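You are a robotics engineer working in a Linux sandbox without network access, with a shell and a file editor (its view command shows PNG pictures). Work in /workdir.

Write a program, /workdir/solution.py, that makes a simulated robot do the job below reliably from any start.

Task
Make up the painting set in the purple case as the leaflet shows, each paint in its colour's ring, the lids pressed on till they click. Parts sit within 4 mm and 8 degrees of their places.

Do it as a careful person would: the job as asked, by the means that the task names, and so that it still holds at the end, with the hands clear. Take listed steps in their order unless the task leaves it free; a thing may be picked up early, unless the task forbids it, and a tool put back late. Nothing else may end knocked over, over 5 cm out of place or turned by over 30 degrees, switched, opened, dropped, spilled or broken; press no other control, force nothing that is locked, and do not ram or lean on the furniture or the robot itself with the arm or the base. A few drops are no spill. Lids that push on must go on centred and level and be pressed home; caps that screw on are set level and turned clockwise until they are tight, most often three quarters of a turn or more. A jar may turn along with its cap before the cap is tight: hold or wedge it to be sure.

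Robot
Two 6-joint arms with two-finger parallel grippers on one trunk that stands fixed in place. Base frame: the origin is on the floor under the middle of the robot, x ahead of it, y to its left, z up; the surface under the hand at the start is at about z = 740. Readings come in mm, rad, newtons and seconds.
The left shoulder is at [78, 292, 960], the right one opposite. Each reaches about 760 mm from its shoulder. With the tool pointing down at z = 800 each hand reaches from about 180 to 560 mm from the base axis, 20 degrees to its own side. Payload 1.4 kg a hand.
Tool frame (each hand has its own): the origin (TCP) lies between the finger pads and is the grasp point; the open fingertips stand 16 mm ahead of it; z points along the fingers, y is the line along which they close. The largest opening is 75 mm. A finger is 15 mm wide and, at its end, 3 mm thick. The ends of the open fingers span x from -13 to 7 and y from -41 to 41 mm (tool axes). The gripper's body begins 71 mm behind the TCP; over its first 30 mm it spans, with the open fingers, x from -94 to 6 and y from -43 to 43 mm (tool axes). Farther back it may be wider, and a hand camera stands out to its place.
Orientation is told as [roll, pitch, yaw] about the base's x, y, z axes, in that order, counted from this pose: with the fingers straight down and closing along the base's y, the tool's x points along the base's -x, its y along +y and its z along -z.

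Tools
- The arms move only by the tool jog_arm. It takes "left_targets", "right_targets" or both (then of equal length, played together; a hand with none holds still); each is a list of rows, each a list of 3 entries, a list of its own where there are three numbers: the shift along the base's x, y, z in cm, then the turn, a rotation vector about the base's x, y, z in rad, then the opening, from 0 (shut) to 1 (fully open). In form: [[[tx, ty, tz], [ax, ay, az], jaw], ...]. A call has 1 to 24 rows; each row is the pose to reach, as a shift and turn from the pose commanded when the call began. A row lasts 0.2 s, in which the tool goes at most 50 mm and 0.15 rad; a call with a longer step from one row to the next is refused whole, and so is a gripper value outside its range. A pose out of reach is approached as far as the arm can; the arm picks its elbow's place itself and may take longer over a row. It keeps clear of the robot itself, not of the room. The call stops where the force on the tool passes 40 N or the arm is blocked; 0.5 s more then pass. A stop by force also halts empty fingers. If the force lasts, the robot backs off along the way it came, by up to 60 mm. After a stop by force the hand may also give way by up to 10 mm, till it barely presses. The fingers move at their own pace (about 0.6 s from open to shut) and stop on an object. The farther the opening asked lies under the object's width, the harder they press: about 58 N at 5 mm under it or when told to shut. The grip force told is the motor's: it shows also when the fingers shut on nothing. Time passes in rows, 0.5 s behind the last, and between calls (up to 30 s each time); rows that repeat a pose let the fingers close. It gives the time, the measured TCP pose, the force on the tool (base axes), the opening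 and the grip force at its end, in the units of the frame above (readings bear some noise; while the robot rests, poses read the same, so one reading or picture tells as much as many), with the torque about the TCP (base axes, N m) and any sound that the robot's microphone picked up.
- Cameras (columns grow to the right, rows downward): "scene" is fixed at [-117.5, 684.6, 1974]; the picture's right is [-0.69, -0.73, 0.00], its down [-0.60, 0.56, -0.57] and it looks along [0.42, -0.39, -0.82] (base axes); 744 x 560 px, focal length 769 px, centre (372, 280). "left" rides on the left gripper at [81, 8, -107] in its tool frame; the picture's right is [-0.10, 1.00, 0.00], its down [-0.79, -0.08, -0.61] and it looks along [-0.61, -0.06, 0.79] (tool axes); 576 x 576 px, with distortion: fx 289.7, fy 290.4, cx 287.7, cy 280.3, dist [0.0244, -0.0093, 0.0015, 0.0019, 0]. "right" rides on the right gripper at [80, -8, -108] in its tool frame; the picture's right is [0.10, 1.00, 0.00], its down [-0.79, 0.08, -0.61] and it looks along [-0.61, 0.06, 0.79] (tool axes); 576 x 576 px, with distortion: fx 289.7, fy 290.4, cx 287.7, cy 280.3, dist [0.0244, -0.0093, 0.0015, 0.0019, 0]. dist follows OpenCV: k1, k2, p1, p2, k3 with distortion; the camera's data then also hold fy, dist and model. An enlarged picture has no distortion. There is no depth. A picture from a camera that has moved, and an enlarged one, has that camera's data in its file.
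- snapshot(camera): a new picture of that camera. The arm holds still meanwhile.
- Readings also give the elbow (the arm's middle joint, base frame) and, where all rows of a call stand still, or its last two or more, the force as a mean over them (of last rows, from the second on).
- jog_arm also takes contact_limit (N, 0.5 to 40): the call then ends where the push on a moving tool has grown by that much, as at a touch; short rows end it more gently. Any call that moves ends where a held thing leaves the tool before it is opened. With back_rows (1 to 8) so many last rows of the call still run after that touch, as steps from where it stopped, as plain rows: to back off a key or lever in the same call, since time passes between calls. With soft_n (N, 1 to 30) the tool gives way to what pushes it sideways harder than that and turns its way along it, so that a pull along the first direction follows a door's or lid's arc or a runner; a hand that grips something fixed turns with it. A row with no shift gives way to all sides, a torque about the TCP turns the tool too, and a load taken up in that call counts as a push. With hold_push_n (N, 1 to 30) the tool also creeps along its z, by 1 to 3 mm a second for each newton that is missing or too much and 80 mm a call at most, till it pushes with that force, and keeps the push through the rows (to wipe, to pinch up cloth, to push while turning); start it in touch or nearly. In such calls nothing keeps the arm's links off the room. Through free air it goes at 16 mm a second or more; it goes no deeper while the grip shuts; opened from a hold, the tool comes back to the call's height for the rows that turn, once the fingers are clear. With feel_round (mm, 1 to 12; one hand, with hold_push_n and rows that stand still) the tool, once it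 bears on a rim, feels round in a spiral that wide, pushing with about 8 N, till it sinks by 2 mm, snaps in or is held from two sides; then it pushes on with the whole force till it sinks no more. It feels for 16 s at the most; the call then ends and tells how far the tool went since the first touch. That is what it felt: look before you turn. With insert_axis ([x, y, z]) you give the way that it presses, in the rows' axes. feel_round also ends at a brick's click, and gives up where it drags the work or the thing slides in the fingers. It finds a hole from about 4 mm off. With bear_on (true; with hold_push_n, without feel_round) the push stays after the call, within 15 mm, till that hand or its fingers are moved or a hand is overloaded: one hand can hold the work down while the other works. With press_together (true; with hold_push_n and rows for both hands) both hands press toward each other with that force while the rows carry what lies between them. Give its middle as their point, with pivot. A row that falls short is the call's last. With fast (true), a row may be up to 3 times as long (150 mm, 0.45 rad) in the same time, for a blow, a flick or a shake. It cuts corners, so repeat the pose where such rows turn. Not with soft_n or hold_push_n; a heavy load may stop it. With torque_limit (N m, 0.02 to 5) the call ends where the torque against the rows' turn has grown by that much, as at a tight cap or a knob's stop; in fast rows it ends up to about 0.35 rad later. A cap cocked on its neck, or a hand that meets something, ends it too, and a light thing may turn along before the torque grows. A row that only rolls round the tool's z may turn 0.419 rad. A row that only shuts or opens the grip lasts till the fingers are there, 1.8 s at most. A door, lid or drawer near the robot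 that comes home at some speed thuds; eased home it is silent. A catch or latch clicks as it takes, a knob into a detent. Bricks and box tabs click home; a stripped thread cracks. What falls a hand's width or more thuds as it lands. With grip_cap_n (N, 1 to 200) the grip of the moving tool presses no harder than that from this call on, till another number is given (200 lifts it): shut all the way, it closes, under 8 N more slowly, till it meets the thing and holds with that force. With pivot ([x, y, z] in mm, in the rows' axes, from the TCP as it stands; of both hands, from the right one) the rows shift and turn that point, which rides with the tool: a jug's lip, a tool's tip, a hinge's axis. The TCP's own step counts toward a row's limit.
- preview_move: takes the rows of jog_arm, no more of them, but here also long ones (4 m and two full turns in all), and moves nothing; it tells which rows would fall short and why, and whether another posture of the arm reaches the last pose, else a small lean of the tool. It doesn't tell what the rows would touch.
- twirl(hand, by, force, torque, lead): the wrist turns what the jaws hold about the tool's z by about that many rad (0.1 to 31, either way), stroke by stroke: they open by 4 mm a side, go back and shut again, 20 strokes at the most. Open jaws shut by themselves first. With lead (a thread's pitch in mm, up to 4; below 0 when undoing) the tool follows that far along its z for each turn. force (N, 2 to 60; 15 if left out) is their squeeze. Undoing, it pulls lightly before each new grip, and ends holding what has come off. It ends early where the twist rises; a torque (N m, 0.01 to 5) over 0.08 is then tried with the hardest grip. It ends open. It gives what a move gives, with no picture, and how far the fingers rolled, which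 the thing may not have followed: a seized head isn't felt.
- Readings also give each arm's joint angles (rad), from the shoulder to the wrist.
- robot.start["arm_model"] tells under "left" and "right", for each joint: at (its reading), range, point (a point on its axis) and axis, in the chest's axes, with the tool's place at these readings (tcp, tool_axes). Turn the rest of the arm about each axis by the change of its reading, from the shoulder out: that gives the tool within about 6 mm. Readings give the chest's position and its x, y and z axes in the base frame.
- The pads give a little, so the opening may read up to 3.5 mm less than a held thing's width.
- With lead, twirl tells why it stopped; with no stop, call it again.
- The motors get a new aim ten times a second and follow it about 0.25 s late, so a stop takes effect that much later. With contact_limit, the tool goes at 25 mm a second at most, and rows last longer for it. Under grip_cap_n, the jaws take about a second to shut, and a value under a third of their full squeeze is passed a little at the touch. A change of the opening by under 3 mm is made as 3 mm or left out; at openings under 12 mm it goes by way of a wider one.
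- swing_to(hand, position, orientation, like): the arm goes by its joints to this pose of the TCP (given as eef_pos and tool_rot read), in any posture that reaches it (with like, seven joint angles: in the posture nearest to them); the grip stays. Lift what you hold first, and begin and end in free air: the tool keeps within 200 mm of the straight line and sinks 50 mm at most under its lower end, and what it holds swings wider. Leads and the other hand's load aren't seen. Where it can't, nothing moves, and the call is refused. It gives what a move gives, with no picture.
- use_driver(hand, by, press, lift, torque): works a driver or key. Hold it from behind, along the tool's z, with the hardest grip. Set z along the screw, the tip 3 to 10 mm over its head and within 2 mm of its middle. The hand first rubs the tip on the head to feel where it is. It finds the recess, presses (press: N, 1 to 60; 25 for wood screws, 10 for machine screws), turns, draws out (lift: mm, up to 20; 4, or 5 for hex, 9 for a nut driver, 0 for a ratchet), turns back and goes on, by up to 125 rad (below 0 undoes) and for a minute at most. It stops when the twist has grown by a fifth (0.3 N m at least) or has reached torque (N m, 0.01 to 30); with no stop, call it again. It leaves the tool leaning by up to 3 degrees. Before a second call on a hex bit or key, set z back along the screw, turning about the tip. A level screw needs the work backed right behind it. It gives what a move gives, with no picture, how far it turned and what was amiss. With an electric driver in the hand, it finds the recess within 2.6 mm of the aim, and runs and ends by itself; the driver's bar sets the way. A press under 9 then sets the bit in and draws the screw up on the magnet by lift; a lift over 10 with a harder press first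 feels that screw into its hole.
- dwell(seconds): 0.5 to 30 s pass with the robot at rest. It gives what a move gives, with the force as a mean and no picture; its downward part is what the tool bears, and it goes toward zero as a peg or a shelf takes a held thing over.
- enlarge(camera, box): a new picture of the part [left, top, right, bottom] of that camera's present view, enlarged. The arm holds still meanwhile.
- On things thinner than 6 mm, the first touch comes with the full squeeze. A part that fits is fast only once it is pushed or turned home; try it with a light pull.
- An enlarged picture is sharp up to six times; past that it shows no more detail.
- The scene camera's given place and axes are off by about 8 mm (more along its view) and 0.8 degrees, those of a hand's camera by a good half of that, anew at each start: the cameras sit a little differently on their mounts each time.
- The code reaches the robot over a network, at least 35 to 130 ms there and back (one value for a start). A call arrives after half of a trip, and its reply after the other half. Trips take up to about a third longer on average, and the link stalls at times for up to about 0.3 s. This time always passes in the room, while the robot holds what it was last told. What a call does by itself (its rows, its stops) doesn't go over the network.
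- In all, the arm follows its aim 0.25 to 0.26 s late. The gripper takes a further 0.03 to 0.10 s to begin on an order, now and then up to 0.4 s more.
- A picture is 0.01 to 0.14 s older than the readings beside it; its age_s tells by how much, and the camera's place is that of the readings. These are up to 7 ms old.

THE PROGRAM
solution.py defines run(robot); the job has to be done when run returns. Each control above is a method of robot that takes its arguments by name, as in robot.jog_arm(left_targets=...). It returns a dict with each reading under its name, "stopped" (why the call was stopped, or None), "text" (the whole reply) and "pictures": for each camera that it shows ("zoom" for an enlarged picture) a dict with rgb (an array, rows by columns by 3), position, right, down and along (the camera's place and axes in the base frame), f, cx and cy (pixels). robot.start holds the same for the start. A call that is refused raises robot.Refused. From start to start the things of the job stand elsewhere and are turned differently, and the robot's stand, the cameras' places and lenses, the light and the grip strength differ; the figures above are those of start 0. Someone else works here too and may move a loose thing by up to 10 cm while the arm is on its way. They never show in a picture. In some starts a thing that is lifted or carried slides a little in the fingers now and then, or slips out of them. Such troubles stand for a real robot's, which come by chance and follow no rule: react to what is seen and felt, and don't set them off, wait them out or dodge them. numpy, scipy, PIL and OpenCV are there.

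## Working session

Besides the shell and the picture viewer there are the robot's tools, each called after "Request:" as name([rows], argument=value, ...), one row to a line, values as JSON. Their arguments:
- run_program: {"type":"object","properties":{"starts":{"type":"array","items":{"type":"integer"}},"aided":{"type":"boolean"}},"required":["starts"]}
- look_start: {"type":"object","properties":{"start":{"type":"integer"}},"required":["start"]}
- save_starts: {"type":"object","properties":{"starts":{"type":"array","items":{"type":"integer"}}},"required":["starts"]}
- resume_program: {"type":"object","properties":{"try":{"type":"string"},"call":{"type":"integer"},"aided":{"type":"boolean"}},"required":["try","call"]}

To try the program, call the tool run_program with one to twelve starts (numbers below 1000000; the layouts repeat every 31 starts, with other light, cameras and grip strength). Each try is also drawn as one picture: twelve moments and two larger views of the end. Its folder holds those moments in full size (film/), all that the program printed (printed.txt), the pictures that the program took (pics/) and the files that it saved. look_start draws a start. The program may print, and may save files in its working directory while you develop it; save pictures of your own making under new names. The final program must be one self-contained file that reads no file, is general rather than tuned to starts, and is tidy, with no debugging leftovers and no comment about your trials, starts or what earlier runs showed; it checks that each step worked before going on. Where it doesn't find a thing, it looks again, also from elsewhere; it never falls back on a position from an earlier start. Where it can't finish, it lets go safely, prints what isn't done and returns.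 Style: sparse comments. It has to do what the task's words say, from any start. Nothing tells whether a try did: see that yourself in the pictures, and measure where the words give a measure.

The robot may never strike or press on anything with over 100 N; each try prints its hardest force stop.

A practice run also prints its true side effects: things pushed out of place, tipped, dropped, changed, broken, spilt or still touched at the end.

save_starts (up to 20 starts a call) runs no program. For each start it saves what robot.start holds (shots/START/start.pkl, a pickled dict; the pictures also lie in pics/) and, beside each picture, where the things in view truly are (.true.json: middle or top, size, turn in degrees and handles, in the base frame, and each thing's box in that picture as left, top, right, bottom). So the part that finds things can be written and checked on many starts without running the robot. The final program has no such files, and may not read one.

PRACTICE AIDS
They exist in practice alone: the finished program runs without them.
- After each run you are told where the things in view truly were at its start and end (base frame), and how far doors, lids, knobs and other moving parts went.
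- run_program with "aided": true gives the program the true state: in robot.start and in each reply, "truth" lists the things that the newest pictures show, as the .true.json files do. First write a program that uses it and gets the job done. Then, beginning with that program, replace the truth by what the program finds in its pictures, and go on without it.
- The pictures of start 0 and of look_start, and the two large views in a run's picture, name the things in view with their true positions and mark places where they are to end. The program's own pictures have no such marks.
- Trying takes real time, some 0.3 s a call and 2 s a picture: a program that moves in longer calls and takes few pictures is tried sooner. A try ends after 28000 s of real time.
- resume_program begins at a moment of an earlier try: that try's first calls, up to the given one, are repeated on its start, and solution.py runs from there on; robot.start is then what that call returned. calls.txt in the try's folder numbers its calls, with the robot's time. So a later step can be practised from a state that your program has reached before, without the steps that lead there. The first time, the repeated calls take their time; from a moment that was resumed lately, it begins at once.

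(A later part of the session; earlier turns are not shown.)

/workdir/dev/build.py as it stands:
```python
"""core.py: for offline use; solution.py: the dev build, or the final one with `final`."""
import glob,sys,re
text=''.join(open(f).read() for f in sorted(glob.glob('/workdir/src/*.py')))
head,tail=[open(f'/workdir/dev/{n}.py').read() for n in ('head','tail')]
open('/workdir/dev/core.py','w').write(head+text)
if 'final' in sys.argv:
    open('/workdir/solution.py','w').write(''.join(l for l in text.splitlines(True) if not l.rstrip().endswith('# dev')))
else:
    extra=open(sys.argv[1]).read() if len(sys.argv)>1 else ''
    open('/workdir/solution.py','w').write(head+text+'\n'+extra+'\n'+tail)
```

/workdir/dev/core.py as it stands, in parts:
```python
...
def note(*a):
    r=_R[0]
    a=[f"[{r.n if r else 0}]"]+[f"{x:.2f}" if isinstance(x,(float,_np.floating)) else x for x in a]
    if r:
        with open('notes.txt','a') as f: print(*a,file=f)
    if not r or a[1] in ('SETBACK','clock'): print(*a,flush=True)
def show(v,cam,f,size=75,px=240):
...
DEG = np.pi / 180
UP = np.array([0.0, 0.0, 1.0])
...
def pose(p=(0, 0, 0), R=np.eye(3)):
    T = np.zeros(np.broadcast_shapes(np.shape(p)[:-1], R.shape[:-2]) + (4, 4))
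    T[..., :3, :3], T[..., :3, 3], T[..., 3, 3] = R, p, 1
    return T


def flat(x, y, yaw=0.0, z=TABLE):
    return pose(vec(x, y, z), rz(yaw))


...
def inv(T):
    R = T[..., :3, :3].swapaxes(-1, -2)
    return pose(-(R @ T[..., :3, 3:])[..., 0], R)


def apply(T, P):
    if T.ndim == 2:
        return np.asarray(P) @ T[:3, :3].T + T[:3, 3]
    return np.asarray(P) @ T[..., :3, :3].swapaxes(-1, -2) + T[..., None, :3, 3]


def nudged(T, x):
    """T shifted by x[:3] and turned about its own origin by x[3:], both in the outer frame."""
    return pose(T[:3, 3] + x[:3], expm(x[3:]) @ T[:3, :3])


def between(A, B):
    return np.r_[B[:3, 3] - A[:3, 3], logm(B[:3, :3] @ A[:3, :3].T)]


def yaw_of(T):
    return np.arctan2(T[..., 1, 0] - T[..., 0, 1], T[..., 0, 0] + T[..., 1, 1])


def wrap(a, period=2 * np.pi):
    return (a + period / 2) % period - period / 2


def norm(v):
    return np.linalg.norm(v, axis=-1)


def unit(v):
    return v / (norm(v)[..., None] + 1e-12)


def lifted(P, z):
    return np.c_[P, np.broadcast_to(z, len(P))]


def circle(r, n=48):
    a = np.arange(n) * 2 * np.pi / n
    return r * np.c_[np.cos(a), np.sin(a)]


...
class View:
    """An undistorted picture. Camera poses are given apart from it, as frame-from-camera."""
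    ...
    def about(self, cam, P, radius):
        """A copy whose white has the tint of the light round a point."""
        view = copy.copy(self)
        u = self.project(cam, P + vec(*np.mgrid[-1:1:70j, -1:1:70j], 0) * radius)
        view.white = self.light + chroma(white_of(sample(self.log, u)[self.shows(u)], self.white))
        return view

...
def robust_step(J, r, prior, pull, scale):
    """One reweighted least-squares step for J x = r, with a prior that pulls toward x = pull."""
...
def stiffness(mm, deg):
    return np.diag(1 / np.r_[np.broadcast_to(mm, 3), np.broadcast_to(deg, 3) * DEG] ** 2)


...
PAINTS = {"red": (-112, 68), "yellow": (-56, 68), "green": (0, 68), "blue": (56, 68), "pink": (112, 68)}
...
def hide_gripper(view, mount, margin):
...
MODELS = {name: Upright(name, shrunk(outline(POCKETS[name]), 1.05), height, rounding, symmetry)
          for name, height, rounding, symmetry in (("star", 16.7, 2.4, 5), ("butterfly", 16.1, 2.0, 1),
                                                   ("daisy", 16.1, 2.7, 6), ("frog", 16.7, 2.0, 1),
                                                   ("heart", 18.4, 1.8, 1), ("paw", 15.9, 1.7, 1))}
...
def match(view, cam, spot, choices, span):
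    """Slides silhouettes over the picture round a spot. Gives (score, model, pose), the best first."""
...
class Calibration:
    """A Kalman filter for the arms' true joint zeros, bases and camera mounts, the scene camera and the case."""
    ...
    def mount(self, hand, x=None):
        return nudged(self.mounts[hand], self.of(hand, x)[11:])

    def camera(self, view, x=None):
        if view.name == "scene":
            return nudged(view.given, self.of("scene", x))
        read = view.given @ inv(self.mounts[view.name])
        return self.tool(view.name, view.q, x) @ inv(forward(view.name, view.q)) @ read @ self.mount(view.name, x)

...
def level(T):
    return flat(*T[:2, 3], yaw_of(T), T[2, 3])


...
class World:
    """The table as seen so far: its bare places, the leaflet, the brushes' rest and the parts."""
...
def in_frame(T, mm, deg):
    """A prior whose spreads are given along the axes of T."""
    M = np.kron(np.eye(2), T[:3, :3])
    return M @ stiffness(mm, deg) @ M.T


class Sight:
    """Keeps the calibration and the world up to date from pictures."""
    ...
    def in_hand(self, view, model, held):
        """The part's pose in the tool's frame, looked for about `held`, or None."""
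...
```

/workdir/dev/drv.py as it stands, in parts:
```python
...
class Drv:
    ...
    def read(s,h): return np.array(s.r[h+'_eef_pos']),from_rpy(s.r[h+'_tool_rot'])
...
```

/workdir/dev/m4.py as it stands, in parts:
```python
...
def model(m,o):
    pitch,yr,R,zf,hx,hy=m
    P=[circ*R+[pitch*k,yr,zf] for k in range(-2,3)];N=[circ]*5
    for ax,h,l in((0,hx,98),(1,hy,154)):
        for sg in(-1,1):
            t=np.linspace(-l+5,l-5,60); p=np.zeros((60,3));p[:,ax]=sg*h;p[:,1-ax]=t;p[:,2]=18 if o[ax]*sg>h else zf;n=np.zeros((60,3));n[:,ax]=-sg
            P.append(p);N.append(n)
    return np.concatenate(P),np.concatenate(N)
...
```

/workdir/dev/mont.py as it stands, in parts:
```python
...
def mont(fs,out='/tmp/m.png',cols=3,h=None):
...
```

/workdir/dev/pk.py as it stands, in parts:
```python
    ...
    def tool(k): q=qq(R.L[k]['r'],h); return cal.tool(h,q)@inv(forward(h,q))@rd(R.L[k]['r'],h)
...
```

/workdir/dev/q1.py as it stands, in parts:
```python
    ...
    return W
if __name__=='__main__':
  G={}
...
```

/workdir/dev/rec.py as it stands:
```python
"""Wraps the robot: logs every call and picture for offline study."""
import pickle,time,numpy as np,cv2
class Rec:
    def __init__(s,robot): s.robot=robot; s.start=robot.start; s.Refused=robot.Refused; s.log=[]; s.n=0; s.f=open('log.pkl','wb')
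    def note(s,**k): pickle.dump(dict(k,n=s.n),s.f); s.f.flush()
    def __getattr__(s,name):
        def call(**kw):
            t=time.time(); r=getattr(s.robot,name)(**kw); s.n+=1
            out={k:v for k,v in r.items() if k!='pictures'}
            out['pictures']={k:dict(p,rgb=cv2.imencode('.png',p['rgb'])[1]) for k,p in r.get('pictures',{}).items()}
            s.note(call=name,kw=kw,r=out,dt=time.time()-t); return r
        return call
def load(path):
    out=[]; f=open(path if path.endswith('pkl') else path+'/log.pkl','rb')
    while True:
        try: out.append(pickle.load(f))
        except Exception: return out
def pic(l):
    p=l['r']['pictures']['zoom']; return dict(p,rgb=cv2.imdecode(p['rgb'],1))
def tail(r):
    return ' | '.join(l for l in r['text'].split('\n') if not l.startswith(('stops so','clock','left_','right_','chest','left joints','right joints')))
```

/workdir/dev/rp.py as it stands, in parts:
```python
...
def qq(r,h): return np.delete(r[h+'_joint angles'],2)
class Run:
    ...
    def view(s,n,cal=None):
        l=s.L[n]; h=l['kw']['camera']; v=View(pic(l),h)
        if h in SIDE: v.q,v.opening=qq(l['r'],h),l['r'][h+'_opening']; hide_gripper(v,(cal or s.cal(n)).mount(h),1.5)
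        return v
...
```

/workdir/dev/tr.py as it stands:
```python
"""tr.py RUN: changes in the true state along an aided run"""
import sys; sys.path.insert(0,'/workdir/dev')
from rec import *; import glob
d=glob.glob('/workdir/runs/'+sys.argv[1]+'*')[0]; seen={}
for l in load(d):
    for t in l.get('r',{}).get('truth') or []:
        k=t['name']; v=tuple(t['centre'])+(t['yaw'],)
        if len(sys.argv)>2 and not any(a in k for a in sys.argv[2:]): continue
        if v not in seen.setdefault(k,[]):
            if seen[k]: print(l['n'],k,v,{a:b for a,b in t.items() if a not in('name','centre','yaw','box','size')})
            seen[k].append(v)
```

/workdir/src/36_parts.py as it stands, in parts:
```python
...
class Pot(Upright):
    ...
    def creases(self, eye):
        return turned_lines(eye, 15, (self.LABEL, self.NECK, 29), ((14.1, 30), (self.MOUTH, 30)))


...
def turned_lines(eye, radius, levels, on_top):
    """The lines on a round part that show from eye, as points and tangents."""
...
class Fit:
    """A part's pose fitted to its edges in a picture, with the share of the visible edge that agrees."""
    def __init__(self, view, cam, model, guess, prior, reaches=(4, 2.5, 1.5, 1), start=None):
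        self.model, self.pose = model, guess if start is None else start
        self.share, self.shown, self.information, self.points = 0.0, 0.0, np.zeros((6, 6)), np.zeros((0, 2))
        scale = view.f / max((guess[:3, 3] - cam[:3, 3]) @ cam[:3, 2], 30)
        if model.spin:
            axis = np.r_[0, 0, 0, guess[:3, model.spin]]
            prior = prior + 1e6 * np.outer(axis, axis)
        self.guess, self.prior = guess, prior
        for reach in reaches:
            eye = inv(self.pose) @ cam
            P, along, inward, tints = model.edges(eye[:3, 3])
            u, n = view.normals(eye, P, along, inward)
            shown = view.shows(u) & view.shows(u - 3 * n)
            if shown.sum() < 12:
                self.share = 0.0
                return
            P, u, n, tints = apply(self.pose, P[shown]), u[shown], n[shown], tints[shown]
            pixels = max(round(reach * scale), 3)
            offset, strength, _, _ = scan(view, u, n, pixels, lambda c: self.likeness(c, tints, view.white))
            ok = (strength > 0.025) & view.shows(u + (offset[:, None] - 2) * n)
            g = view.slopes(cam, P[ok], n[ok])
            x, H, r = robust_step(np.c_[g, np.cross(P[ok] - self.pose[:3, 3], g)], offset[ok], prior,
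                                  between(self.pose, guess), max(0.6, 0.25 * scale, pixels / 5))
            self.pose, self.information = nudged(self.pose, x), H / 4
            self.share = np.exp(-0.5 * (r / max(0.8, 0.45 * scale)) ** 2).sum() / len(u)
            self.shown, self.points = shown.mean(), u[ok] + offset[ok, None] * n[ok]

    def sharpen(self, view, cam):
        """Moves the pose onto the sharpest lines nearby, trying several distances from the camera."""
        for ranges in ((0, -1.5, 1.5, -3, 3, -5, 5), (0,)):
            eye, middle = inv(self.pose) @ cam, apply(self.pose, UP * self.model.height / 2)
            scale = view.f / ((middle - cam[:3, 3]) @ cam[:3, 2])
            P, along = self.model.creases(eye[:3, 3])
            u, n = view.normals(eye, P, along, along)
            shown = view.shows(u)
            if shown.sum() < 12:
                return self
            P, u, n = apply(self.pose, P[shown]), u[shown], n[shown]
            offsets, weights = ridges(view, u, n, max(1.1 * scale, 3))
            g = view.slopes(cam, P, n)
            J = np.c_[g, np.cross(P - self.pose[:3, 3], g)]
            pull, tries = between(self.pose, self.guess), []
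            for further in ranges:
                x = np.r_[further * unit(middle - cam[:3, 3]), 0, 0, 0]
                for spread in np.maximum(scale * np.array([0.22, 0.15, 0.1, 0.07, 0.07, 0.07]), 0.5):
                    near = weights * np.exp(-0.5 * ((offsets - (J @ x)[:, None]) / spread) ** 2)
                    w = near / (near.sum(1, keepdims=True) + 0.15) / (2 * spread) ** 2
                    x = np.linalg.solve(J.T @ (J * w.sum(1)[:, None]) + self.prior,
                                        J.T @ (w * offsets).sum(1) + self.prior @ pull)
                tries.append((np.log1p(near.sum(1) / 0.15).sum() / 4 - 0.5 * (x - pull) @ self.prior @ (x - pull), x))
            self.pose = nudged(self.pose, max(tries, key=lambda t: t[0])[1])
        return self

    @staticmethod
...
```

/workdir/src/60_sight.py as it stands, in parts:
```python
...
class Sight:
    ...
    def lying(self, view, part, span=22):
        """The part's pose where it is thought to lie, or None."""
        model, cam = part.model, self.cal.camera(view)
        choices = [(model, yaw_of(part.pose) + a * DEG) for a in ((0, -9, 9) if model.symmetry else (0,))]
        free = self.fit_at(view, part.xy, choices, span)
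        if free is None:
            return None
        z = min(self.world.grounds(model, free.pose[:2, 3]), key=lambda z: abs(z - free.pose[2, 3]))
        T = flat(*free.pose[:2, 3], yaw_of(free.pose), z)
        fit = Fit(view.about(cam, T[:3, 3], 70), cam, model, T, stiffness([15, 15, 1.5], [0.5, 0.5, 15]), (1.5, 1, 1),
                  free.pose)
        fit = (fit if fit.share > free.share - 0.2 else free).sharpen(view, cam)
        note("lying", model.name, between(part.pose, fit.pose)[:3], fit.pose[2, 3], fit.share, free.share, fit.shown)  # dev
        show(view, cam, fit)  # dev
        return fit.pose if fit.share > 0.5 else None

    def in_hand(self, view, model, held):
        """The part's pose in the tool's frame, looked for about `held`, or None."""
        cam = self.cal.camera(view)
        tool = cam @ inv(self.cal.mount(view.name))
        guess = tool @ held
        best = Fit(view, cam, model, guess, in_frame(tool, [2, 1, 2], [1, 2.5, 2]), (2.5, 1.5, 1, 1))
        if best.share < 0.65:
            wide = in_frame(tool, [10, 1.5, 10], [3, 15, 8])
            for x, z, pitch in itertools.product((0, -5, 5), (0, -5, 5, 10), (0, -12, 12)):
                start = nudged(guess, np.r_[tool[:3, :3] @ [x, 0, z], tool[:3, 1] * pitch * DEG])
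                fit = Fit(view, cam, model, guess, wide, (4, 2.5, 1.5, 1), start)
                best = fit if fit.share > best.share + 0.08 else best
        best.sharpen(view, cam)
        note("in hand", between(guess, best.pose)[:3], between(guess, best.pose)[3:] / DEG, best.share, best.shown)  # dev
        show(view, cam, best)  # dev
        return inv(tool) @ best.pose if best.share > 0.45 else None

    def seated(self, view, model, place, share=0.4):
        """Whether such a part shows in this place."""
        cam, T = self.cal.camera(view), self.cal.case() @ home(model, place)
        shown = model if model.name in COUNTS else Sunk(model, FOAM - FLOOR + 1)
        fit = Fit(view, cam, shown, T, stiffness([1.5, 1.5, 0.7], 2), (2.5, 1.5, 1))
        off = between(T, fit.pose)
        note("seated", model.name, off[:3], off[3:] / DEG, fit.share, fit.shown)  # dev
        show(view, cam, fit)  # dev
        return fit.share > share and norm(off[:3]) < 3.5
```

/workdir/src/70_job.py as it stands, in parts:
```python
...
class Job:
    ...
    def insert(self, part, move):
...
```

```bash
cd /workdir && awk -F'[][]' '($2>=276)' runs/021_start2/notes.txt | cut -c1-170; echo;  awk -F'[][]' '($2>=769 && $2<=809)' runs/021_start9/notes.txt | cut -c1-170; python3 dev/tr.py 021_start9 lid | head -12 | cut -c1-100
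```

```text
[277] case right 156 0.85 1.03
[277] seated blue [-0.3 -0.1  0.1] [-0.2 -0.1  0. ] 0.68 1.00
[277] PLAN lid [ 719.7 -371.2] right 45.00 red 7.61
[279] lying lid [-0.7  3.  -2.7] 737.31 1.00 1.00 1.00
[280] lying lid [ 0.  -0.1 -0. ] 737.29 1.00 1.00 1.00
[280] PLAN lid [ 719.1 -368.3] right 45.00 red 7.32
[282] lying lid [ 0.3  0.1 -0.3] 737.04 0.96 0.95 1.00
[282] around [ 1.3 -0.8  0.5] -0.51 [-0.1 -0.4  0.1] miss [ 1.  -0.9  0.8] [0.7 0.3 1. ]
[283] gripped 34.20 34.97 21.60
[284] in hand [-0.5 -0.6  1.1] [ 0.2 -0.  -0. ] 0.98 0.68
[284] sides [inf inf inf]
[284] SETBACK lid its place is out of reach with
[288] in hand [-0.1  0.   0. ] [-0.  0.  0.] 0.63 0.69
[294] case scene 297 0.84 3.21
[297] scan right lost ['butterfly']
[297] PLAN lid [ 720.5 -371.3] right 45.00 None 22.95
[299] lying lid [0.2 3.6 0.3] 736.98 0.99 1.00 1.00
[300] lying lid [ 0.1 -0.   0.1] 737.04 1.00 1.00 1.00
[300] PLAN lid [ 720.8 -367.7] right 45.00 red 9.57
[302] lying lid [ 0.2 -0.3 -0. ] 737.02 0.91 0.91 1.00
[302] around [2.4 0.1 1. ] 0.51 [ 0.1 -0.4 -0. ] miss [2.2 0.4 1. ] [0.6 0.  1.5]
[304] lying lid [0.2 0.3 0.4] 737.39 0.93 0.93 1.00
[304] around [-0.1 -0.5  1.4] -0.46 [ 0.  -0.4 -0.1] miss [-0.2 -0.7  1. ] [2.3 0.3 2.3]
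[305] gripped 34.20 34.97 23.30
[306] in hand [-0.3 -0.5  0.5] [ 0.7 -0.1 -0. ] 1.00 0.71
[306] sides [inf inf inf]
[306] SETBACK lid its place is out of reach with
[310] in hand [ 0.  0. -0.] [ 0.1  0.  -0. ] 1.00 0.71
[316] case scene 289 0.82 2.70
[319] scan right lost ['butterfly']
[319] SETBACK lid there is no way to take it
[321] PLAN lid [ 496.4 -349.9] right 19.00 pink 4.11
[323] lying lid [-0.1  2.9 -1.8] 738.19 1.00 1.00 1.00
[324] lying lid [-0. -0.  0.] 738.20 1.00 1.00 1.00
[324] PLAN lid [ 496.3 -347. ] right 19.00 pink 2.92
[326] lying lid [ 0.4 -0.  -0.2] 737.95 0.97 0.96 1.00
[326] around [ 1.  -0.6  0.4] -0.60 [ 0.  -0.3 -0.1] miss [ 0.6 -0.6  0.6] [ 0.5 -0.2  0.4]
[327] gripped 34.50 34.96 21.80
[328] in hand [ 0.4 -0.5  0.4] [0.3 0.  0. ] 1.00 0.62
[328] sides [6.2 inf 1.5]
[330] in hand [-0.1  0.   0. ] [ 0.1 -0.1 -0. ] 0.95 0.62
[331] case right 119 0.89 0.80
[332] EDGE lid off [1.7 1.5 2. ] [-0.2 -0.1  0.1] miss [0.3 0.1 1.4] u [ 0.9 -0.5] end [-0.9  1.  -1.2] [ 0.2 -0.1  0. ]
[332] clock 563.60

[769] case right 70 0.83 0.38
[769] seated yellow [-0.8 -1.4 -0.3] [-1.2  0.9 -0. ] 0.90 1.00
[769] PLAN lid [ 727.7 -214.1] right 52.00 yellow 10.55
[772] lying lid [-2.4  1.3 -3.1] 736.85 1.00 1.00 1.00
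[773] lying lid [ 0.1  0.  -0. ] 736.81 0.99 1.00 1.00
[773] PLAN lid [ 725.4 -212.8] right 45.00 None 8.45
[776] lying lid [ 1.8 -0.9  1. ] 737.77 0.99 0.99 0.89
[777] lying lid [0.  0.3 0.4] 738.16 0.99 0.99 0.89
[777] PLAN lid [ 727.2 -213.3] right 49.00 yellow 11.91
[780] lying lid [-2.6  0.3 -1.8] 736.35 0.99 0.99 1.00
[781] lying lid [ 0.2 -0.   0.2] 736.56 1.00 1.00 1.00
[781] PLAN lid [ 724.8 -213. ] right 45.00 None 22.95
[784] lying lid [ 2.4 -0.   1.5] 738.05 0.99 0.99 0.91
[785] lying lid [-0.1 -0.1  0.2] 738.23 0.99 0.99 0.91
[785] PLAN lid [ 727.  -213.1] right 49.00 yellow 11.84
[788] lying lid [-2.3 -0.1 -1.2] 737.02 0.99 1.00 1.00
[789] lying lid [ 0. -0. -0.] 737.00 1.00 1.00 1.00
[789] PLAN lid [ 724.8 -213.2] right 45.00 None 8.25
[789] SETBACK lid it does not lie still
[793] scan right lost ['frog']
[793] SETBACK lid there is no way to take it
[797] scan right lost ['frog']
[797] SETBACK lid there is no way to take it
[799] SETBACK lid there is no way to take it
[803] scan right lost ['frog']
[803] SETBACK lid there is no way to take it
[807] scan right lost ['frog']
[807] SETBACK lid there is no way to take it
[809] PLAN lid [ 302.8 -224.7] right 19.00 pink 4.11
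1 paint pot lid (570.0, -261.0, 746.0, -128.0) {'tilt': 0, 'foot_top_z': [740.0, 752.0]}
```

```bash
cd /workdir && cat > dev/ds.py <<'E'
"""ds.py RUN...: caches the in-hand and low pictures of runs in /workdir/cache"""
import sys,re,os; sys.path.insert(0,'/workdir/dev')
from rp import *
os.makedirs('/workdir/cache',exist_ok=True)
for d in [d for a in sys.argv[1:] for d in sorted(glob.glob('/workdir/runs/'+a+'*'))]:
    name=os.path.basename(d); R=Run(name); out=[]
    lines=open(d+'/notes.txt' if os.path.exists(d+'/notes.txt') else d+'/printed.txt').read().split('\n')
    case=None
    print(name,'calls',len(R.L),'in calls %.0f s'%sum(l['dt'] for l in R.L.values()))
    for i,l in enumerate(lines):
        m=re.match(r'\[(\d+)\] (in hand \[(.*?)\] \[(.*?)\]|lying \w+ \[(.*?)\]|SETBACK (\w+) it is not between)',l)
        if not m: continue
        n=int(m[1]); c=R.L[n]; h=c['kw']['camera']; fs=[f for f in R.fits if f['n']==n]
        kind='hand' if m[3] else 'low' if m[6] or 'around' in lines[i+1] else 'hover'
        f=fs[0] if fs else [f for f in R.fits if f['n']<n][-1]
        guess=nudged(f['pose'],-np.r_[np.array(m[3].split(),float),np.array(m[4].split(),float)*DEG]) if m[3] else level([g for g in R.fits if g['n']<n and g['name']==f['name']][-1]['pose']) if kind=='low' else None
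        ts=[t for t in c['r'].get('truth') or [] if f['name'] in t['name']]
        t=min(ts,key=lambda t:norm(np.array(t['centre'][:2])-f['pose'][:2,3])) if ts else None
        if t and norm(np.array(t['centre'][:2])-f['pose'][:2,3])>25: t=None
        k=n
        while not any('case' in t['name'] for t in R.L[k]['r'].get('truth') or []): k-=1
        tc=[t for t in R.L[k]['r']['truth'] if 'case' in t['name']][0]
        out.append(dict(run=name,n=n,kind=kind,first=kind=='hand' and any('gripped' in x for x in lines[i-1:i]),name=f['name'],hand=h,pic=c['r']['pictures']['zoom'],q=qq(c['r'],h),opening=c['r'][h+'_opening'],x=f['x'],mounts=R.mounts,guess=guess,old=f['pose'] if fs else None,share=f['share'],truth=t,tcase=flat(*tc['centre'][:2],tc['yaw']*DEG)))
    pickle.dump(out,open(f'/workdir/cache/{name}.pkl','wb'))
E
python3 dev/ds.py 021 018; ls -la cache; ls -la runs/021_start1/ | head; stat -c '%y %n' runs/021_start*/notes.txt runs/021_start*/fit_004[0-9].jpg | head -12
```

```text
021_start1 calls 414 in calls 1224 s
021_start2 calls 332 in calls 899 s
021_start6 calls 316 in calls 921 s
021_start9 calls 823 in calls 2523 s
018_start12 calls 167 in calls 482 s
018_start22 calls 153 in calls 439 s
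018_start6 calls 126 in calls 355 s
total 228648
drwxr-xr-x 2 agent agent     4096 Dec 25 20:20 .
drwxr-xr-x 9 agent agent     4096 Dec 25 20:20 ..
-rw-r--r-- 1 agent agent 17611348 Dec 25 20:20 018_start12.pkl
-rw-r--r-- 1 agent agent 13680951 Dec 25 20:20 018_start22.pkl
-rw-r--r-- 1 agent agent 12822693 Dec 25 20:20 018_start6.pkl
-rw-r--r-- 1 agent agent 40471993 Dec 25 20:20 021_start1.pkl
-rw-r--r-- 1 agent agent 33606790 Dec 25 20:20 021_start2.pkl
-rw-r--r-- 1 agent agent 34930544 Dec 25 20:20 021_start6.pkl
-rw-r--r-- 1 agent agent 80994023 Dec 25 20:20 021_start9.pkl
total 79776
drwxr-xr-x  4 agent agent     4096 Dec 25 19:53 .
drwxr-xr-x 46 agent agent     4096 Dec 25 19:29 ..
-rw-r--r--  1 agent agent     8136 Jan  1  1970 calls.txt
drwxr-xr-x  2 agent agent     4096 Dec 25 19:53 film
-rw-r--r--  1 agent agent  1424867 Jan  1  1970 film.png
-rw-r--r--  1 agent agent    15967 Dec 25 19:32 fit_0043.jpg
-rw-r--r--  1 agent agent    16776 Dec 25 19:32 fit_0044.jpg
-rw-r--r--  1 agent agent    15937 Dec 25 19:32 fit_0046.jpg
-rw-r--r--  1 agent agent    16232 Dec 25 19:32 fit_0048.jpg
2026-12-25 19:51:36.489228936 +0000 runs/021_start1/notes.txt
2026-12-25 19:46:03.207533691 +0000 runs/021_start2/notes.txt
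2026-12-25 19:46:41.016119298 +0000 runs/021_start6/notes.txt
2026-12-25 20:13:45.633641383 +0000 runs/021_start9/notes.txt
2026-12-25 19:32:16.155828017 +0000 runs/021_start1/fit_0043.jpg
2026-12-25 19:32:16.999682047 +0000 runs/021_start1/fit_0044.jpg
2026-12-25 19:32:20.747091514 +0000 runs/021_start1/fit_0046.jpg
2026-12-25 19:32:24.733854576 +0000 runs/021_start1/fit_0048.jpg
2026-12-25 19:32:14.582482261 +0000 runs/021_start2/fit_0043.jpg
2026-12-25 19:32:15.653675397 +0000 runs/021_start2/fit_0044.jpg
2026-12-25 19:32:07.884803760 +0000 runs/021_start6/fit_0043.jpg
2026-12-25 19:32:27.529161450 +0000 runs/021_start6/fit_0048.jpg
```

```bash
cd /workdir && cat > dev/ih.py <<'E'
"""Offline test of the in-hand fit: replays each grasp's pictures."""
import sys,os; sys.path.insert(0,'/workdir/dev')
from rp import *
def items(pat=''):
    for f in sorted(glob.glob(f'/workdir/cache/{pat}*.pkl')):
        for d in pickle.load(open(f,'rb')): yield d
def setup(d):
    cal=Calibration(d['mounts']); cal.x=d['x'].copy()
    v=View(dict(d['pic'],rgb=cv2.imdecode(d['pic']['rgb'],1)),d['hand']); v.q,v.opening=d['q'],d['opening']; hide_gripper(v,cal.mount(d['hand']),1.5)
    return cal,v
def errors(d,cal,T):
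    t=d['truth']; m=MODELS[d['name']]
    if not t: return np.full(5,np.nan)
    C=cal.case()@inv(d['tcase'])
    mid={'brush':5,'lid':6}.get(m.name,15 if m.name in PAINTS else 9.3)
    e=apply(T,[0,0,mid])-apply(C,t['centre'])
    if m.name=='brush': tilt=abs(np.arcsin(T[2,1]))/DEG-abs(90-t['tilt']); yaw=wrap(yaw_of(T)-yaw_of(C)-t['yaw']*DEG,np.pi)/DEG
    else: tilt=np.arccos(min(T[2,2],1))/DEG-t['tilt']; yaw=wrap(yaw_of(T)-yaw_of(C)-t['yaw']*DEG,2*np.pi/m.symmetry)/DEG if m.symmetry else 0
    return np.r_[e,tilt,yaw]
class Stub: pass
if __name__=='__main__':
    core.note=lambda *a:LAST.append(a); LAST=[]
    rows=[]; held=None; import time; t0=time.time()
    for d in items(sys.argv[1] if len(sys.argv)>1 else ''):
        if d['kind']!='hand': continue
        cal,v=setup(d); rig=Stub(); rig.cal=cal; S=Sight(rig,World(cal)); tool=cal.camera(v)@inv(cal.mount(d['hand']))
        if d['first'] or held is None: held=inv(tool)@d['guess']; count=0
        count+=1
        if count>5: continue
        core._IMS.clear(); new=S.in_hand(v,MODELS[d['name']],held)
        ch=between(held,new) if new is not None else np.full(6,np.nan)
        if new is not None: held=new
        rows.append(dict(id=f"{d['run']}:{d['n']}",name=d['name'],first=d['first'],tilt=np.arccos(-tool[2,2])/DEG,old=errors(d,cal,d['old']),new=errors(d,cal,tool@held),ch=ch,im=core._IMS[-1],info=LAST[-1][3:]))
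    pickle.dump(rows,open('/tmp/ih.pkl','wb')); print(len(rows),'fits',round(time.time()-t0),'s')
    for k in ('old','new'):
        E=np.array([r[k] for r in rows if not r['first']]); print(k,'rms',np.sqrt(np.nanmean(E**2,0)).round(2).tolist(),'bad tilt',(abs(np.array([r[k][3] for r in rows]))>2.2).sum(),'bad yaw',(abs(np.array([r[k][4] for r in rows]))>2.2).sum())
    bad=[r for r in rows if abs(r['new'][3:]).max()>2.2 or not norm(r['ch'][:3])<(4 if r['first'] else 1.5) or (not r['first'] and norm(r['ch'][3:])>2*DEG)]
    for r in bad[:40]:
        print(r['id'],r['name'],'F' if r['first'] else ' ',f"t{r['tilt']:.0f}",'err',r['new'],'ch',r['ch'][:3],r['ch'][3:]/DEG,np.round(r['info'],2).tolist())
        cv2.putText(r['im'],r['id'][-12:],(3,232),0,.45,(255,255,0))
    print(len(bad),'flagged')
    if bad: mont([r['im'] for r in bad[:28]],cols=7,h=None)
E
python3 dev/build.py; python3 dev/ih.py | tail -45 | cut -c1-190
```

```text
217 fits 10 s
old rms [2.05, 1.72, 1.6, 2.69, 15.22] bad tilt 56 bad yaw 17
new rms [2.1, 1.75, 1.59, 2.67, 15.22] bad tilt 52 bad yaw 17
018_start12:49 daisy F t0 err [ 4.7  0.6 -2.5 -4.5  1.6] ch [-0.7 -0.7 -0. ] [ 0.8 -1.1 -0.5] [0.87, 0.57]
018_start12:106 lid   t11 err [nan nan nan nan nan] ch [-0.4  0.  -0.3] [-0.2 -5.   0. ] [0.95, 0.62]
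018_start22:84 brush   t9 err [ 0.7  0.6 -1.6  1.3  8.9] ch [-0.4 -0.3  0.9] [0.1 0.2 0.3] [0.96, 0.32]
018_start6:83 brush   t4 err [-6.5  0.8  2.8  2.2 79. ] ch [ 2.4 -0.1 -1.8] [-0.  -2.5  0.1] [0.86, 0.6]
021_start1:79 paw F t34 err [ 1.5  0.4  0.5 -1.1  2.9] ch [ 0.9 -0.8 -1.1] [ 1.7  0.2 -2.6] [0.78, 0.75]
021_start1:82 paw   t42 err [-5.8  2.   4.2  5.9  0.3] ch [ 1.1 -0.6 -6.1] [ 3.5 -6.2  0.9] [0.68, 0.73]
021_start1:85 paw   t36 err [-3.3  1.4  2.1  1.6  0.5] ch [-0.2  0.   3.4] [0.  4.8 0.6] [0.72, 0.76]
021_start1:89 paw   t41 err [-8.2  2.7  5.4  9.  -1. ] ch [ 0.5 -0.3 -5.5] [ 1.1 -7.2 -0.5] [0.68, 0.7]
021_start1:92 paw   t34 err [-1.1  0.1 -0.   0.8  0.7] ch [-1.5  0.2  8.6] [-2.   8.8  0.8] [0.8, 0.76]
021_start1:122 paw   t43 err [-4.3  1.6  3.2  5.7  0.1] ch [ 1.  -0.5 -6. ] [ 2.  -6.  -0.2] [0.7, 0.73]
021_start1:125 paw   t37 err [-1.3  1.2  1.2  1.5  0.6] ch [-0.4  0.2  3.8] [-0.5  4.5  0.4] [0.79, 0.76]
021_start1:128 paw   t43 err [-4.1  1.2  2.1  5.  -0.2] ch [-0.  -0.1 -2.4] [ 0.2 -3.7 -0.3] [0.72, 0.73]
021_start1:132 paw   t37 err [-0.8  0.2 -0.2 -0.6  0.6] ch [-0.1  0.2  3.7] [-0.6  5.2  0.5] [0.62, 0.76]
021_start1:170 paw F t34 err [ 0.6  1.5 -0.4 -1.4  2.2] ch [ 1.5 -1.  -1.2] [ 1.7  1.4 -3.2] [0.77, 0.76]
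021_start1:173 paw   t43 err [-1.4  1.   2.7  6.2  1.3] ch [-0.4 -0.2 -2.9] [ 1.  -5.7 -0.4] [0.7, 0.75]
021_start1:177 paw   t38 err [-0.3  0.4  0.4  0.4  0.7] ch [ 0.7 -0.1  2.4] [0.5 5.6 1. ] [0.63, 0.75]
021_start1:181 paw   t43 err [-5.6  1.6  3.6  5.7 -0.3] ch [ 0.4 -0.2 -4.9] [ 0.3 -6.3 -0.6] [0.7, 0.73]
021_start1:188 paw   t31 err [-0.2  0.8  0.   0.  -0.3] ch [-0.5  0.3  5. ] [-0.5  5.9  0.7] [0.79, 0.76]
021_start1:250 paw F t34 err [ 0.9 -0.4  0.  -1.7  2.8] ch [ 0.3 -0.7  0.1] [ 1.3 -1.1 -1.6] [0.87, 0.73]
021_start1:253 paw   t40 err [ 0.7 -1.3  0.7 -0.2  2.4] ch [ 0.  -0.4  0.6] [1.6 0.7 0.1] [0.75, 0.71]
021_start1:274 brush   t2 err [ 3.  -1.9 -1.4  2.  47.1] ch [-0.2 -0.1  0.2] [ 0.  -0.1  0.2] [0.98, 0.3]
021_start1:289 brush   t34 err [-0.4 -1.9 -0.4  1.3 -4.6] ch [ 0.7  0.  -0.8] [0.  0.3 0.1] [0.85, 0.29]
021_start1:352 blue F t40 err [ 7.5  5.5 -2.3  4.4  0. ] ch [-0.3 -0.2  1.2] [-0.2  4.5  0.2] [0.76, 0.69]
021_start1:355 blue   t52 err [-0.2  5.9 -2.4 -4.4  0. ] ch [-0.2 -0.3  0.3] [ 0.1 -0.1 -0.1] [0.85, 0.68]
021_start2:76 frog   t6 err [-0.1  0.  -1.4  2.4 -0.4] ch [-0.3  0.   0.5] [-0.4 -0.7  0.5] [0.91, 0.63]
021_start2:176 brush   t4 err [ -0.9  -1.   -1.3  -3.6 -81.5] ch [-2.  -0.2  1.1] [0.  2.4 0.4] [0.96, 0.57]
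021_start2:191 brush   t33 err [ -2.1  -0.5  -0.4  -1.1 -18.2] ch [-0.3 -0.2  0.6] [ 0.  -0.3  0. ] [0.97, 0.58]
021_start2:205 yellow F t33 err [ 3.3  4.1 -2.8  4.3  0. ] ch [-0.9 -0.1  3.1] [ 0.2  4.3 -0.2] [0.93, 0.6]
021_start2:207 yellow   t29 err [ 2.5  2.4 -2.   4.6  0. ] ch [-0.1 -0.3  0.1] [ 0.2 -0.  -0.2] [0.87, 0.61]
021_start2:210 yellow   t30 err [ 2.8  2.4 -2.8  4.2  0. ] ch [-0.1  0.6  0.2] [-0.5 -0.   0.4] [0.87, 0.6]
021_start2:247 red F t40 err [ 2.2  1.1 -3.4  4.9  0. ] ch [-0.2 -0.3  1.2] [ 0.1  4.9 -0.1] [0.91, 0.67]
021_start2:250 red   t36 err [-0.9  1.7 -2.1  4.6  0. ] ch [ 1.1 -0.1 -1.3] [ 0.1  0.  -0.1] [0.84, 0.67]
021_start2:253 red   t36 err [ 0.6  0.7 -3.   4.8  0. ] ch [ 0.1 -0.1 -0.1] [-0.1  0.   0.1] [0.86, 0.67]
021_start2:256 red   t36 err [ 0.8  1.2 -2.2  4.8  0. ] ch [ 0.1  0.  -0.1] [-0.  0.  0.] [0.85, 0.67]
021_start2:260 red   t52 err [ 3.3  2.8 -2.1 -4.5  0. ] ch [-1.5  0.3  1.9] [ 0.  -0.1 -0. ] [0.92, 0.67]
021_start6:112 paw F t0 err [ 3.8 -0.8 -1.4 -3.1  1.3] ch [-0.1 -0.6 -0.2] [0.7 0.6 0.1] [0.85, 0.7]
021_start6:200 brush   t3 err [ -3.7  -0.6   0.9   0.3 -83.2] ch [ 0.1 -0.2  0.2] [ 0.  -0.6  0.2] [0.75, 0.6]
021_start6:211 brush F t0 err [  2.1   4.4   2.    0.6 -66.9] ch [ 0.1 -0.1 -0.4] [-0.   0.7 -0. ] [0.7, 0.59]
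021_start6:214 brush   t3 err [-4.8 -0.9  0.4 -0.9 79.7] ch [-0.9 -0.2  0.7] [-0.   0.8  0.1] [0.74, 0.59]
021_start6:246 green F t40 err [ 2.4  3.2 -3.2  4.7  0. ] ch [-0.5 -0.   1.6] [ 0.3  4.6 -0.2] [0.91, 0.68]
74 flagged
```

```bash
cd /workdir && python3 - <<'E'
import re
p='src/36_parts.py'; s=open(p).read()
s=s.replace('''        return turned_lines(eye, 15, (self.LABEL, self.NECK, 29), ((14.1, 30), (self.MOUTH, 30)))
''','''        P, along = turned_lines(eye, 15, (self.LABEL, self.NECK, 29), ((14.1, 30), (self.MOUTH, 30)))
        paint = lifted(circle(self.MOUTH, 72), self.PAINT)
        paint = paint[norm((paint + (eye - paint) * (30 - self.PAINT) / max(eye[2] - self.PAINT, 1))[:, :2]) < self.MOUTH - 0.5]
        return np.r_[P, paint], np.r_[along, unit(np.cross(UP, paint))]
''')
s=s.replace('''        self.share, self.shown, self.information, self.points = 0.0, 0.0, np.zeros((6, 6)), np.zeros((0, 2))
''','''        self.share, self.shown, self.crisp = 0.0, 0.0, 0.0
        self.points = np.zeros((0, 2))  # dev
''')
s=s.replace('''            x, H, r = robust_step(np.c_[g, np.cross(P[ok] - self.pose[:3, 3], g)], offset[ok], prior,
                                  between(self.pose, guess), max(0.6, 0.25 * scale, pixels / 5))
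            self.pose, self.information = nudged(self.pose, x), H / 4
''','''            x, _, r = robust_step(np.c_[g, np.cross(P[ok] - self.pose[:3, 3], g)], offset[ok], prior,
                                  between(self.pose, guess), max(0.6, 0.25 * scale, pixels / 5))
            self.pose = nudged(self.pose, x)
''')
s=s.replace('''            self.shown, self.points = shown.mean(), u[ok] + offset[ok, None] * n[ok]
''','''            self.shown = shown.mean()
            self.points = u[ok] + offset[ok, None] * n[ok]  # dev
''')
s=s.replace('''            self.pose = nudged(self.pose, max(tries, key=lambda t: t[0])[1])
        return self
''','''            x = max(tries, key=lambda t: t[0])[1]
            self.pose = nudged(self.pose, x)
            self.crisp = (weights * np.exp(-0.5 * ((offsets - (J @ x)[:, None]) / max(0.2 * scale, 0.7)) ** 2)).max(1).mean()
        return self
''')
open(p,'w').write(s)
E
grep -n "information" src/*.py | grep -v "40_arm\|35_gr\|30_case" ; python3 dev/build.py; cat > dev/ih2.py <<'E'
import sys; sys.path.insert(0,'/workdir/dev')
from ih import *
want=set(sys.argv[1:]); held=None
for d in items():
    if d['kind']!='hand' or not any(f"{d['run']}:{d['n']}".endswith(w) for w in want): continue
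    cal,v=setup(d); cam=cal.camera(v); tool=cam@inv(cal.mount(d['hand'])); m=MODELS[d['name']]
    if d['first']: held=inv(tool)@d['guess']
    guess=tool@held; loose=in_frame(tool,[2,1,2],[1,2.5,2]); out=[]
    for lab,pr,re_ in (('null',loose,()),('tight',in_frame(tool,[2,1,2],[.3,.3,1]),(2.5,1.5,1)),('loose',loose,(2.5,1.5,1,1))):
        f=Fit(v,cam,m,guess,pr,re_); f.prior=Fit(v,cam,m,guess,loose,()).prior; f.sharpen(v,cam); x=between(guess,f.pose)
        print(d['run'][-8:],d['n'],m.name,lab,'share %.2f crisp %.2f prior %.1f'%(f.share,f.crisp,x@f.prior@x/2),errors(d,cal,f.pose)); out.append(f); show(v,cam,f)
    if d['first']: held=inv(tool)@max(out,key=lambda f:f.crisp).pose
mont(core._IMS[:28],cols=9,h=None)
E
python3 dev/ih2.py start1:79 start1:82 start1:89 start1:352 start1:355 start9:535 start9:538 start9:690 start9:692
```

```text
src/60_sight.py:44:        eye, information, good, share = align_case(view, eye, stiffness(10, 3), filled)
src/60_sight.py:50:                                  information, noise)
src/60_sight.py:57:        mount, information = align_fingers(view, self.cal.mount(view.name), (12, 8, 4, 3))
src/60_sight.py:58:        if information is None:
src/60_sight.py:60:        self.cal.learn(view.name, lambda x: self.cal.mount(view.name, x), mount, information, stiffness(0.4, 0.15))
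1_start1 79 paw null share 0.00 crisp 0.46 prior 0.7 [ 1.3  0.3  0.8 -2.7  2.3]
1_start1 79 paw tight share 0.72 crisp 0.50 prior 1.5 [ 1.2  0.3  0.6 -1.9  3.8]
1_start1 79 paw loose share 0.78 crisp 0.52 prior 2.9 [ 1.5  0.4  0.5 -1.1  2.9]
1_start1 82 paw null share 0.00 crisp 0.59 prior 1.2 [ 0.5 -0.9  0.1 -0.6  2.3]
1_start1 82 paw tight share 0.49 crisp 0.58 prior 1.3 [ 0.5 -0.9  0.1 -0.5  2.3]
1_start1 82 paw loose share 0.54 crisp 0.58 prior 1.3 [ 0.5 -0.9  0.1 -0.5  2.3]
1_start1 89 paw null share 0.00 crisp 0.56 prior 0.3 [-0.4  0.3  0.3  1.2  2.3]
1_start1 89 paw tight share 0.50 crisp 0.62 prior 1.4 [ 0.1 -0.1  0.   0.7  1.9]
1_start1 89 paw loose share 0.55 crisp 0.62 prior 1.5 [ 0.2 -0.1 -0.   0.8  1.8]
1_start1 352 blue null share 0.00 crisp 0.51 prior 0.7 [ 5.   5.4 -0.9  2.6  0. ]
1_start1 352 blue tight share 0.86 crisp 0.80 prior 0.3 [ 5.3  5.3 -0.5  0.6  0. ]
1_start1 352 blue loose share 0.76 crisp 0.63 prior 1.9 [ 7.5  5.5 -2.3  4.5  0. ]
1_start1 355 blue null share 0.00 crisp 0.78 prior 0.1 [-2.1  4.5 -1.2 -0.2  0. ]
1_start1 355 blue tight share 0.78 crisp 0.78 prior 0.1 [-2.1  4.5 -1.2 -0.2  0. ]
1_start1 355 blue loose share 0.86 crisp 0.65 prior 2.5 [-0.2  5.9 -2.4 -4.4  0. ]
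1_start9 535 yellow null share 0.00 crisp 0.53 prior 1.6 [ 5.5  2.7 -5.4  2.   0. ]
1_start9 535 yellow tight share 0.98 crisp 0.85 prior 0.2 [ 2.4  2.7 -3.2  0.3  0. ]
1_start9 535 yellow loose share 0.82 crisp 0.71 prior 1.8 [ 4.1  3.  -4.7  4.5  0. ]
1_start9 538 yellow null share 0.00 crisp 0.83 prior 0.0 [-1.4  2.2  0.4  0.5  0. ]
1_start9 538 yellow tight share 0.76 crisp 0.83 prior 0.0 [-1.4  2.2  0.4  0.5  0. ]
1_start9 538 yellow loose share 0.82 crisp 0.71 prior 1.9 [-0.2  3.3 -1.1  4.7  0. ]
1_start9 690 green null share 0.00 crisp 0.47 prior 0.6 [-2.4  0.6 -2.3  2.2  0. ]
1_start9 690 green tight share 0.93 crisp 0.80 prior 0.2 [-1.9  0.7 -2.1  0.7  0. ]
1_start9 690 green loose share 0.85 crisp 0.61 prior 2.3 [ 0.3  1.  -4.3  4.9  0. ]
1_start9 692 green null share 0.00 crisp 0.79 prior 0.0 [ 2.2 -1.1 -0.8  0.1  0. ]
1_start9 692 green tight share 0.87 crisp 0.79 prior 0.0 [ 2.2 -1.1 -0.8  0.1  0. ]
1_start9 692 green loose share 0.87 crisp 0.79 prior 0.0 [ 2.2 -1.1 -0.8  0.1  0. ]
```

```bash
cd /workdir && python3 - <<'E'
p='src/60_sight.py'; s=open(p).read()
a=s.index('    def in_hand'); b=s.index('    def seated')
s=s[:a]+'''    def in_hand(self, view, model, held):
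        """The part's pose in the tool's frame, looked for about `held`, or None."""
        cam = self.cal.camera(view)
        tool = cam @ inv(self.cal.mount(view.name))
        guess = tool @ held
        near, straight, wide = [in_frame(tool, *s) for s in (([2, 1, 2], [1, 2.5, 2]), ([8, 1, 8], [0.3, 0.3, 1]),
                                                             ([10, 1.5, 10], [3, 15, 8]))]
        fits = [Fit(view, cam, model, guess, prior, reaches).sharpen(view, cam, near)
                for prior, reaches in ((near, (1,)), (straight, (2.5, 1.5, 1)), (near, (2.5, 1.5, 1, 1)))]
        slid = []
        for x, z, pitch in itertools.product((0, -5, 5), (0, -5, 5, 10), (0, -12, 12)):
            start = nudged(guess, np.r_[tool[:3, :3] @ [x, 0, z], tool[:3, 1] * pitch * DEG])
            slid += [Fit(view, cam, model, start, prior, (4, 2.5, 1.5, 1)) for prior in (wide, straight)[:1 + (x == 0)]]
        for fit in sorted(slid, key=lambda f: -f.share):
            if len(fits) < 8 and all(norm(between(f.pose, fit.pose) * [1, 1, 1, 25, 25, 25]) > 1.2 for f in fits):
                fits.append(fit.sharpen(view, cam, wide))

        def merit(fit):
            x = between(guess, fit.pose)
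            return fit.crisp + 0.25 * fit.share - 0.03 * np.log1p(x @ near @ x)

        best = max(fits, key=merit)
        note("in hand", between(guess, best.pose)[:3], between(guess, best.pose)[3:] / DEG, best.share, best.crisp, fits.index(best))  # dev
        show(view, cam, best)  # dev
        return inv(tool) @ best.pose if best.share + best.crisp > 0.8 else None

'''+s[b:]
s=s.replace('.sharpen(view, cam)\n        note("lying"','.sharpen(view, cam, flush)\n        note("lying"')
s=s.replace('''        fit = Fit(view.about(cam, T[:3, 3], 70), cam, model, T, stiffness([15, 15, 1.5], [0.5, 0.5, 15]), (1.5, 1, 1),
                  free.pose)
        fit = (fit if fit.share > free.share - 0.2 else free).sharpen(view, cam, flush)
''','''        fit = Fit(view.about(cam, T[:3, 3], 70), cam, model, T, stiffness([15, 15, 1.5], [0.5, 0.5, 15]), (1.5, 1, 1),
                  free.pose)
        fit = (fit if fit.share > free.share - 0.2 else free).sharpen(view, cam)
''')
open(p,'w').write(s)
p='src/36_parts.py'; s=open(p).read()
s=s.replace('''        if model.spin:
            axis = np.r_[0, 0, 0, guess[:3, model.spin]]
            prior = prior + 1e6 * np.outer(axis, axis)
        self.guess, self.prior = guess, prior
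''','''        axis = np.r_[0, 0, 0, guess[:3, model.spin]] * bool(model.spin)
        self.guess, self.prior, self.unspun = guess, prior, 1e6 * np.outer(axis, axis)
        prior = prior + self.unspun
''')
s=s.replace('''    def sharpen(self, view, cam):
        """Moves the pose onto the sharpest lines nearby, trying several distances from the camera."""
''','''    def sharpen(self, view, cam, prior=None):
        """Moves the pose onto the sharpest lines nearby, trying several distances from the camera."""
        prior = (self.prior if prior is None else prior) + self.unspun
''')
s=s.replace('''+ self.prior,
                                        J.T @ (w * offsets).sum(1) + self.prior @ pull)''','''+ prior, J.T @ (w * offsets).sum(1) + prior @ pull)''').replace("(x - pull) @ self.prior @","(x - pull) @ prior @")
open(p,'w').write(s)
p='dev/ih.py'; s=open(p).read()
s=s.replace("if m.name=='brush': tilt=abs(np.arcsin(T[2,1]))/DEG-abs(90-t['tilt']); yaw=wrap(yaw_of(T)-yaw_of(C)-t['yaw']*DEG,np.pi)/DEG","if m.name=='brush': tilt=yaw=0")
s=s.replace("(4 if r['first'] else 1.5)","(4 if r['first'] else 2)").replace("abs(r['new'][3:]).max()>2.2","abs(r['new'][3:]).max()>2.6")
open(p,'w').write(s)
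E
python3 dev/build.py; python3 dev/ih.py | tail -45 | cut -c1-190
```

```text
217 fits 132 s
old rms [2.05, 1.72, 1.6, 2.62, 0.63] bad tilt 53 bad yaw 5
new rms [1.33, 1.5, 0.9, 0.77, 0.52] bad tilt 5 bad yaw 1
018_start12:106 lid   t11 err [nan nan nan nan nan] ch [-0.4  0.  -0.3] [-0.2 -5.   0. ] [0.95, 0.82, 2.0]
021_start1:68 frog   t8 err [-0.2 -0.6 -1.   1.7 -0.8] ch [-0.2 -0.   0.2] [ 0.5 -1.9  0.7] [0.88, 0.77, 0.0]
021_start6:112 paw F t0 err [ 3.8 -0.8 -1.5 -3.2  1.3] ch [-0.1 -0.6 -0.2] [0.6 0.6 0.1] [0.85, 0.66, 1.0]
021_start9:517 brush   t25 err [-0.1 -2.8 -1.   0.   0. ] ch [ 1.   0.1 -1.9] [0.  2.5 0.4] [0.86, 0.86, 2.0]
4 flagged
```

```bash
cd /workdir && cat > dev/ih3.py <<'E'
"""slides: perturb the guess and see whether the fit comes back"""
import sys; sys.path.insert(0,'/workdir/dev')
from ih import *
LAST=[]; core.note=lambda *a:LAST.append(a); rng=np.random.default_rng(1); held=None; res=[]; ims=[]
for d in items('021'):
    if d['kind']!='hand': continue
    if d['first']: count=0
    count+=1
    if count>2: continue
    cal,v=setup(d); rig=Stub(); rig.cal=cal; S=Sight(rig,World(cal)); tool=cal.camera(v)@inv(cal.mount(d['hand'])); m=MODELS[d['name']]
    if d['first']: held=S.in_hand(v,m,inv(tool)@d['guess']); continue
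    ref=S.in_hand(v,m,held); 
    dn=tool[:3,:3].T@-UP; x=np.r_[dn*rng.uniform(0,7)+rng.normal(0,2,3)*[1,0,1],0,rng.normal(0,6)*DEG,0]
    core._IMS.clear(); new=S.in_hand(v,m,nudged(ref,-x)); e=between(ref,new) if new is not None else np.full(6,99.)
    res.append(np.r_[norm(e[:3]),norm(e[3:])/DEG])
    if res[-1][0]>1.3 or res[-1][1]>2: print(d['run'],d['n'],m.name,f"t{np.arccos(-tool[2,2])/DEG:.0f}",'moved',x[:3],round(x[4]/DEG,1),'err',e[:3],e[3:]/DEG,np.round(LAST[-2][3:],2).tolist(),np.round(LAST[-1][3:],2).tolist()); ims.append(core._IMS[-1])
print(len(res),np.median(res,0)); mont(ims[:21],cols=7,h=None)
E
python3 dev/ih3.py | cut -c1-190
```

```text
021_start1 82 paw t42 moved [ 4.6 -0.3  3.6] -2.9 err [ 1.4 -0.4 -7.1] [ 2.8 -6.6 -0.1] [0.55, 0.63, 0.0] [0.71, 0.6, 3.0]
021_start1 122 paw t43 moved [ 2.2 -0.2  0.8] -1.5 err [ 0.8 -0.3 -5.6] [ 1.9 -6.1 -0. ] [0.55, 0.65, 2.0] [0.7, 0.59, 3.0]
021_start1 173 paw t43 moved [ 3.  -0.3  5.8] -16.3 err [ 0.4 -0.2 -4. ] [ 0.9 -5.  -0.2] [0.53, 0.66, 0.0] [0.72, 0.63, 3.0]
021_start9 374 paw t9 moved [ 0.6 -0.   6.8] -4.2 err [ 0.9  0.1 -2.1] [ 0.1 -0.2  0.8] [0.86, 0.68, 2.0] [0.86, 0.69, 2.0]
68 [0.  0.1]
```

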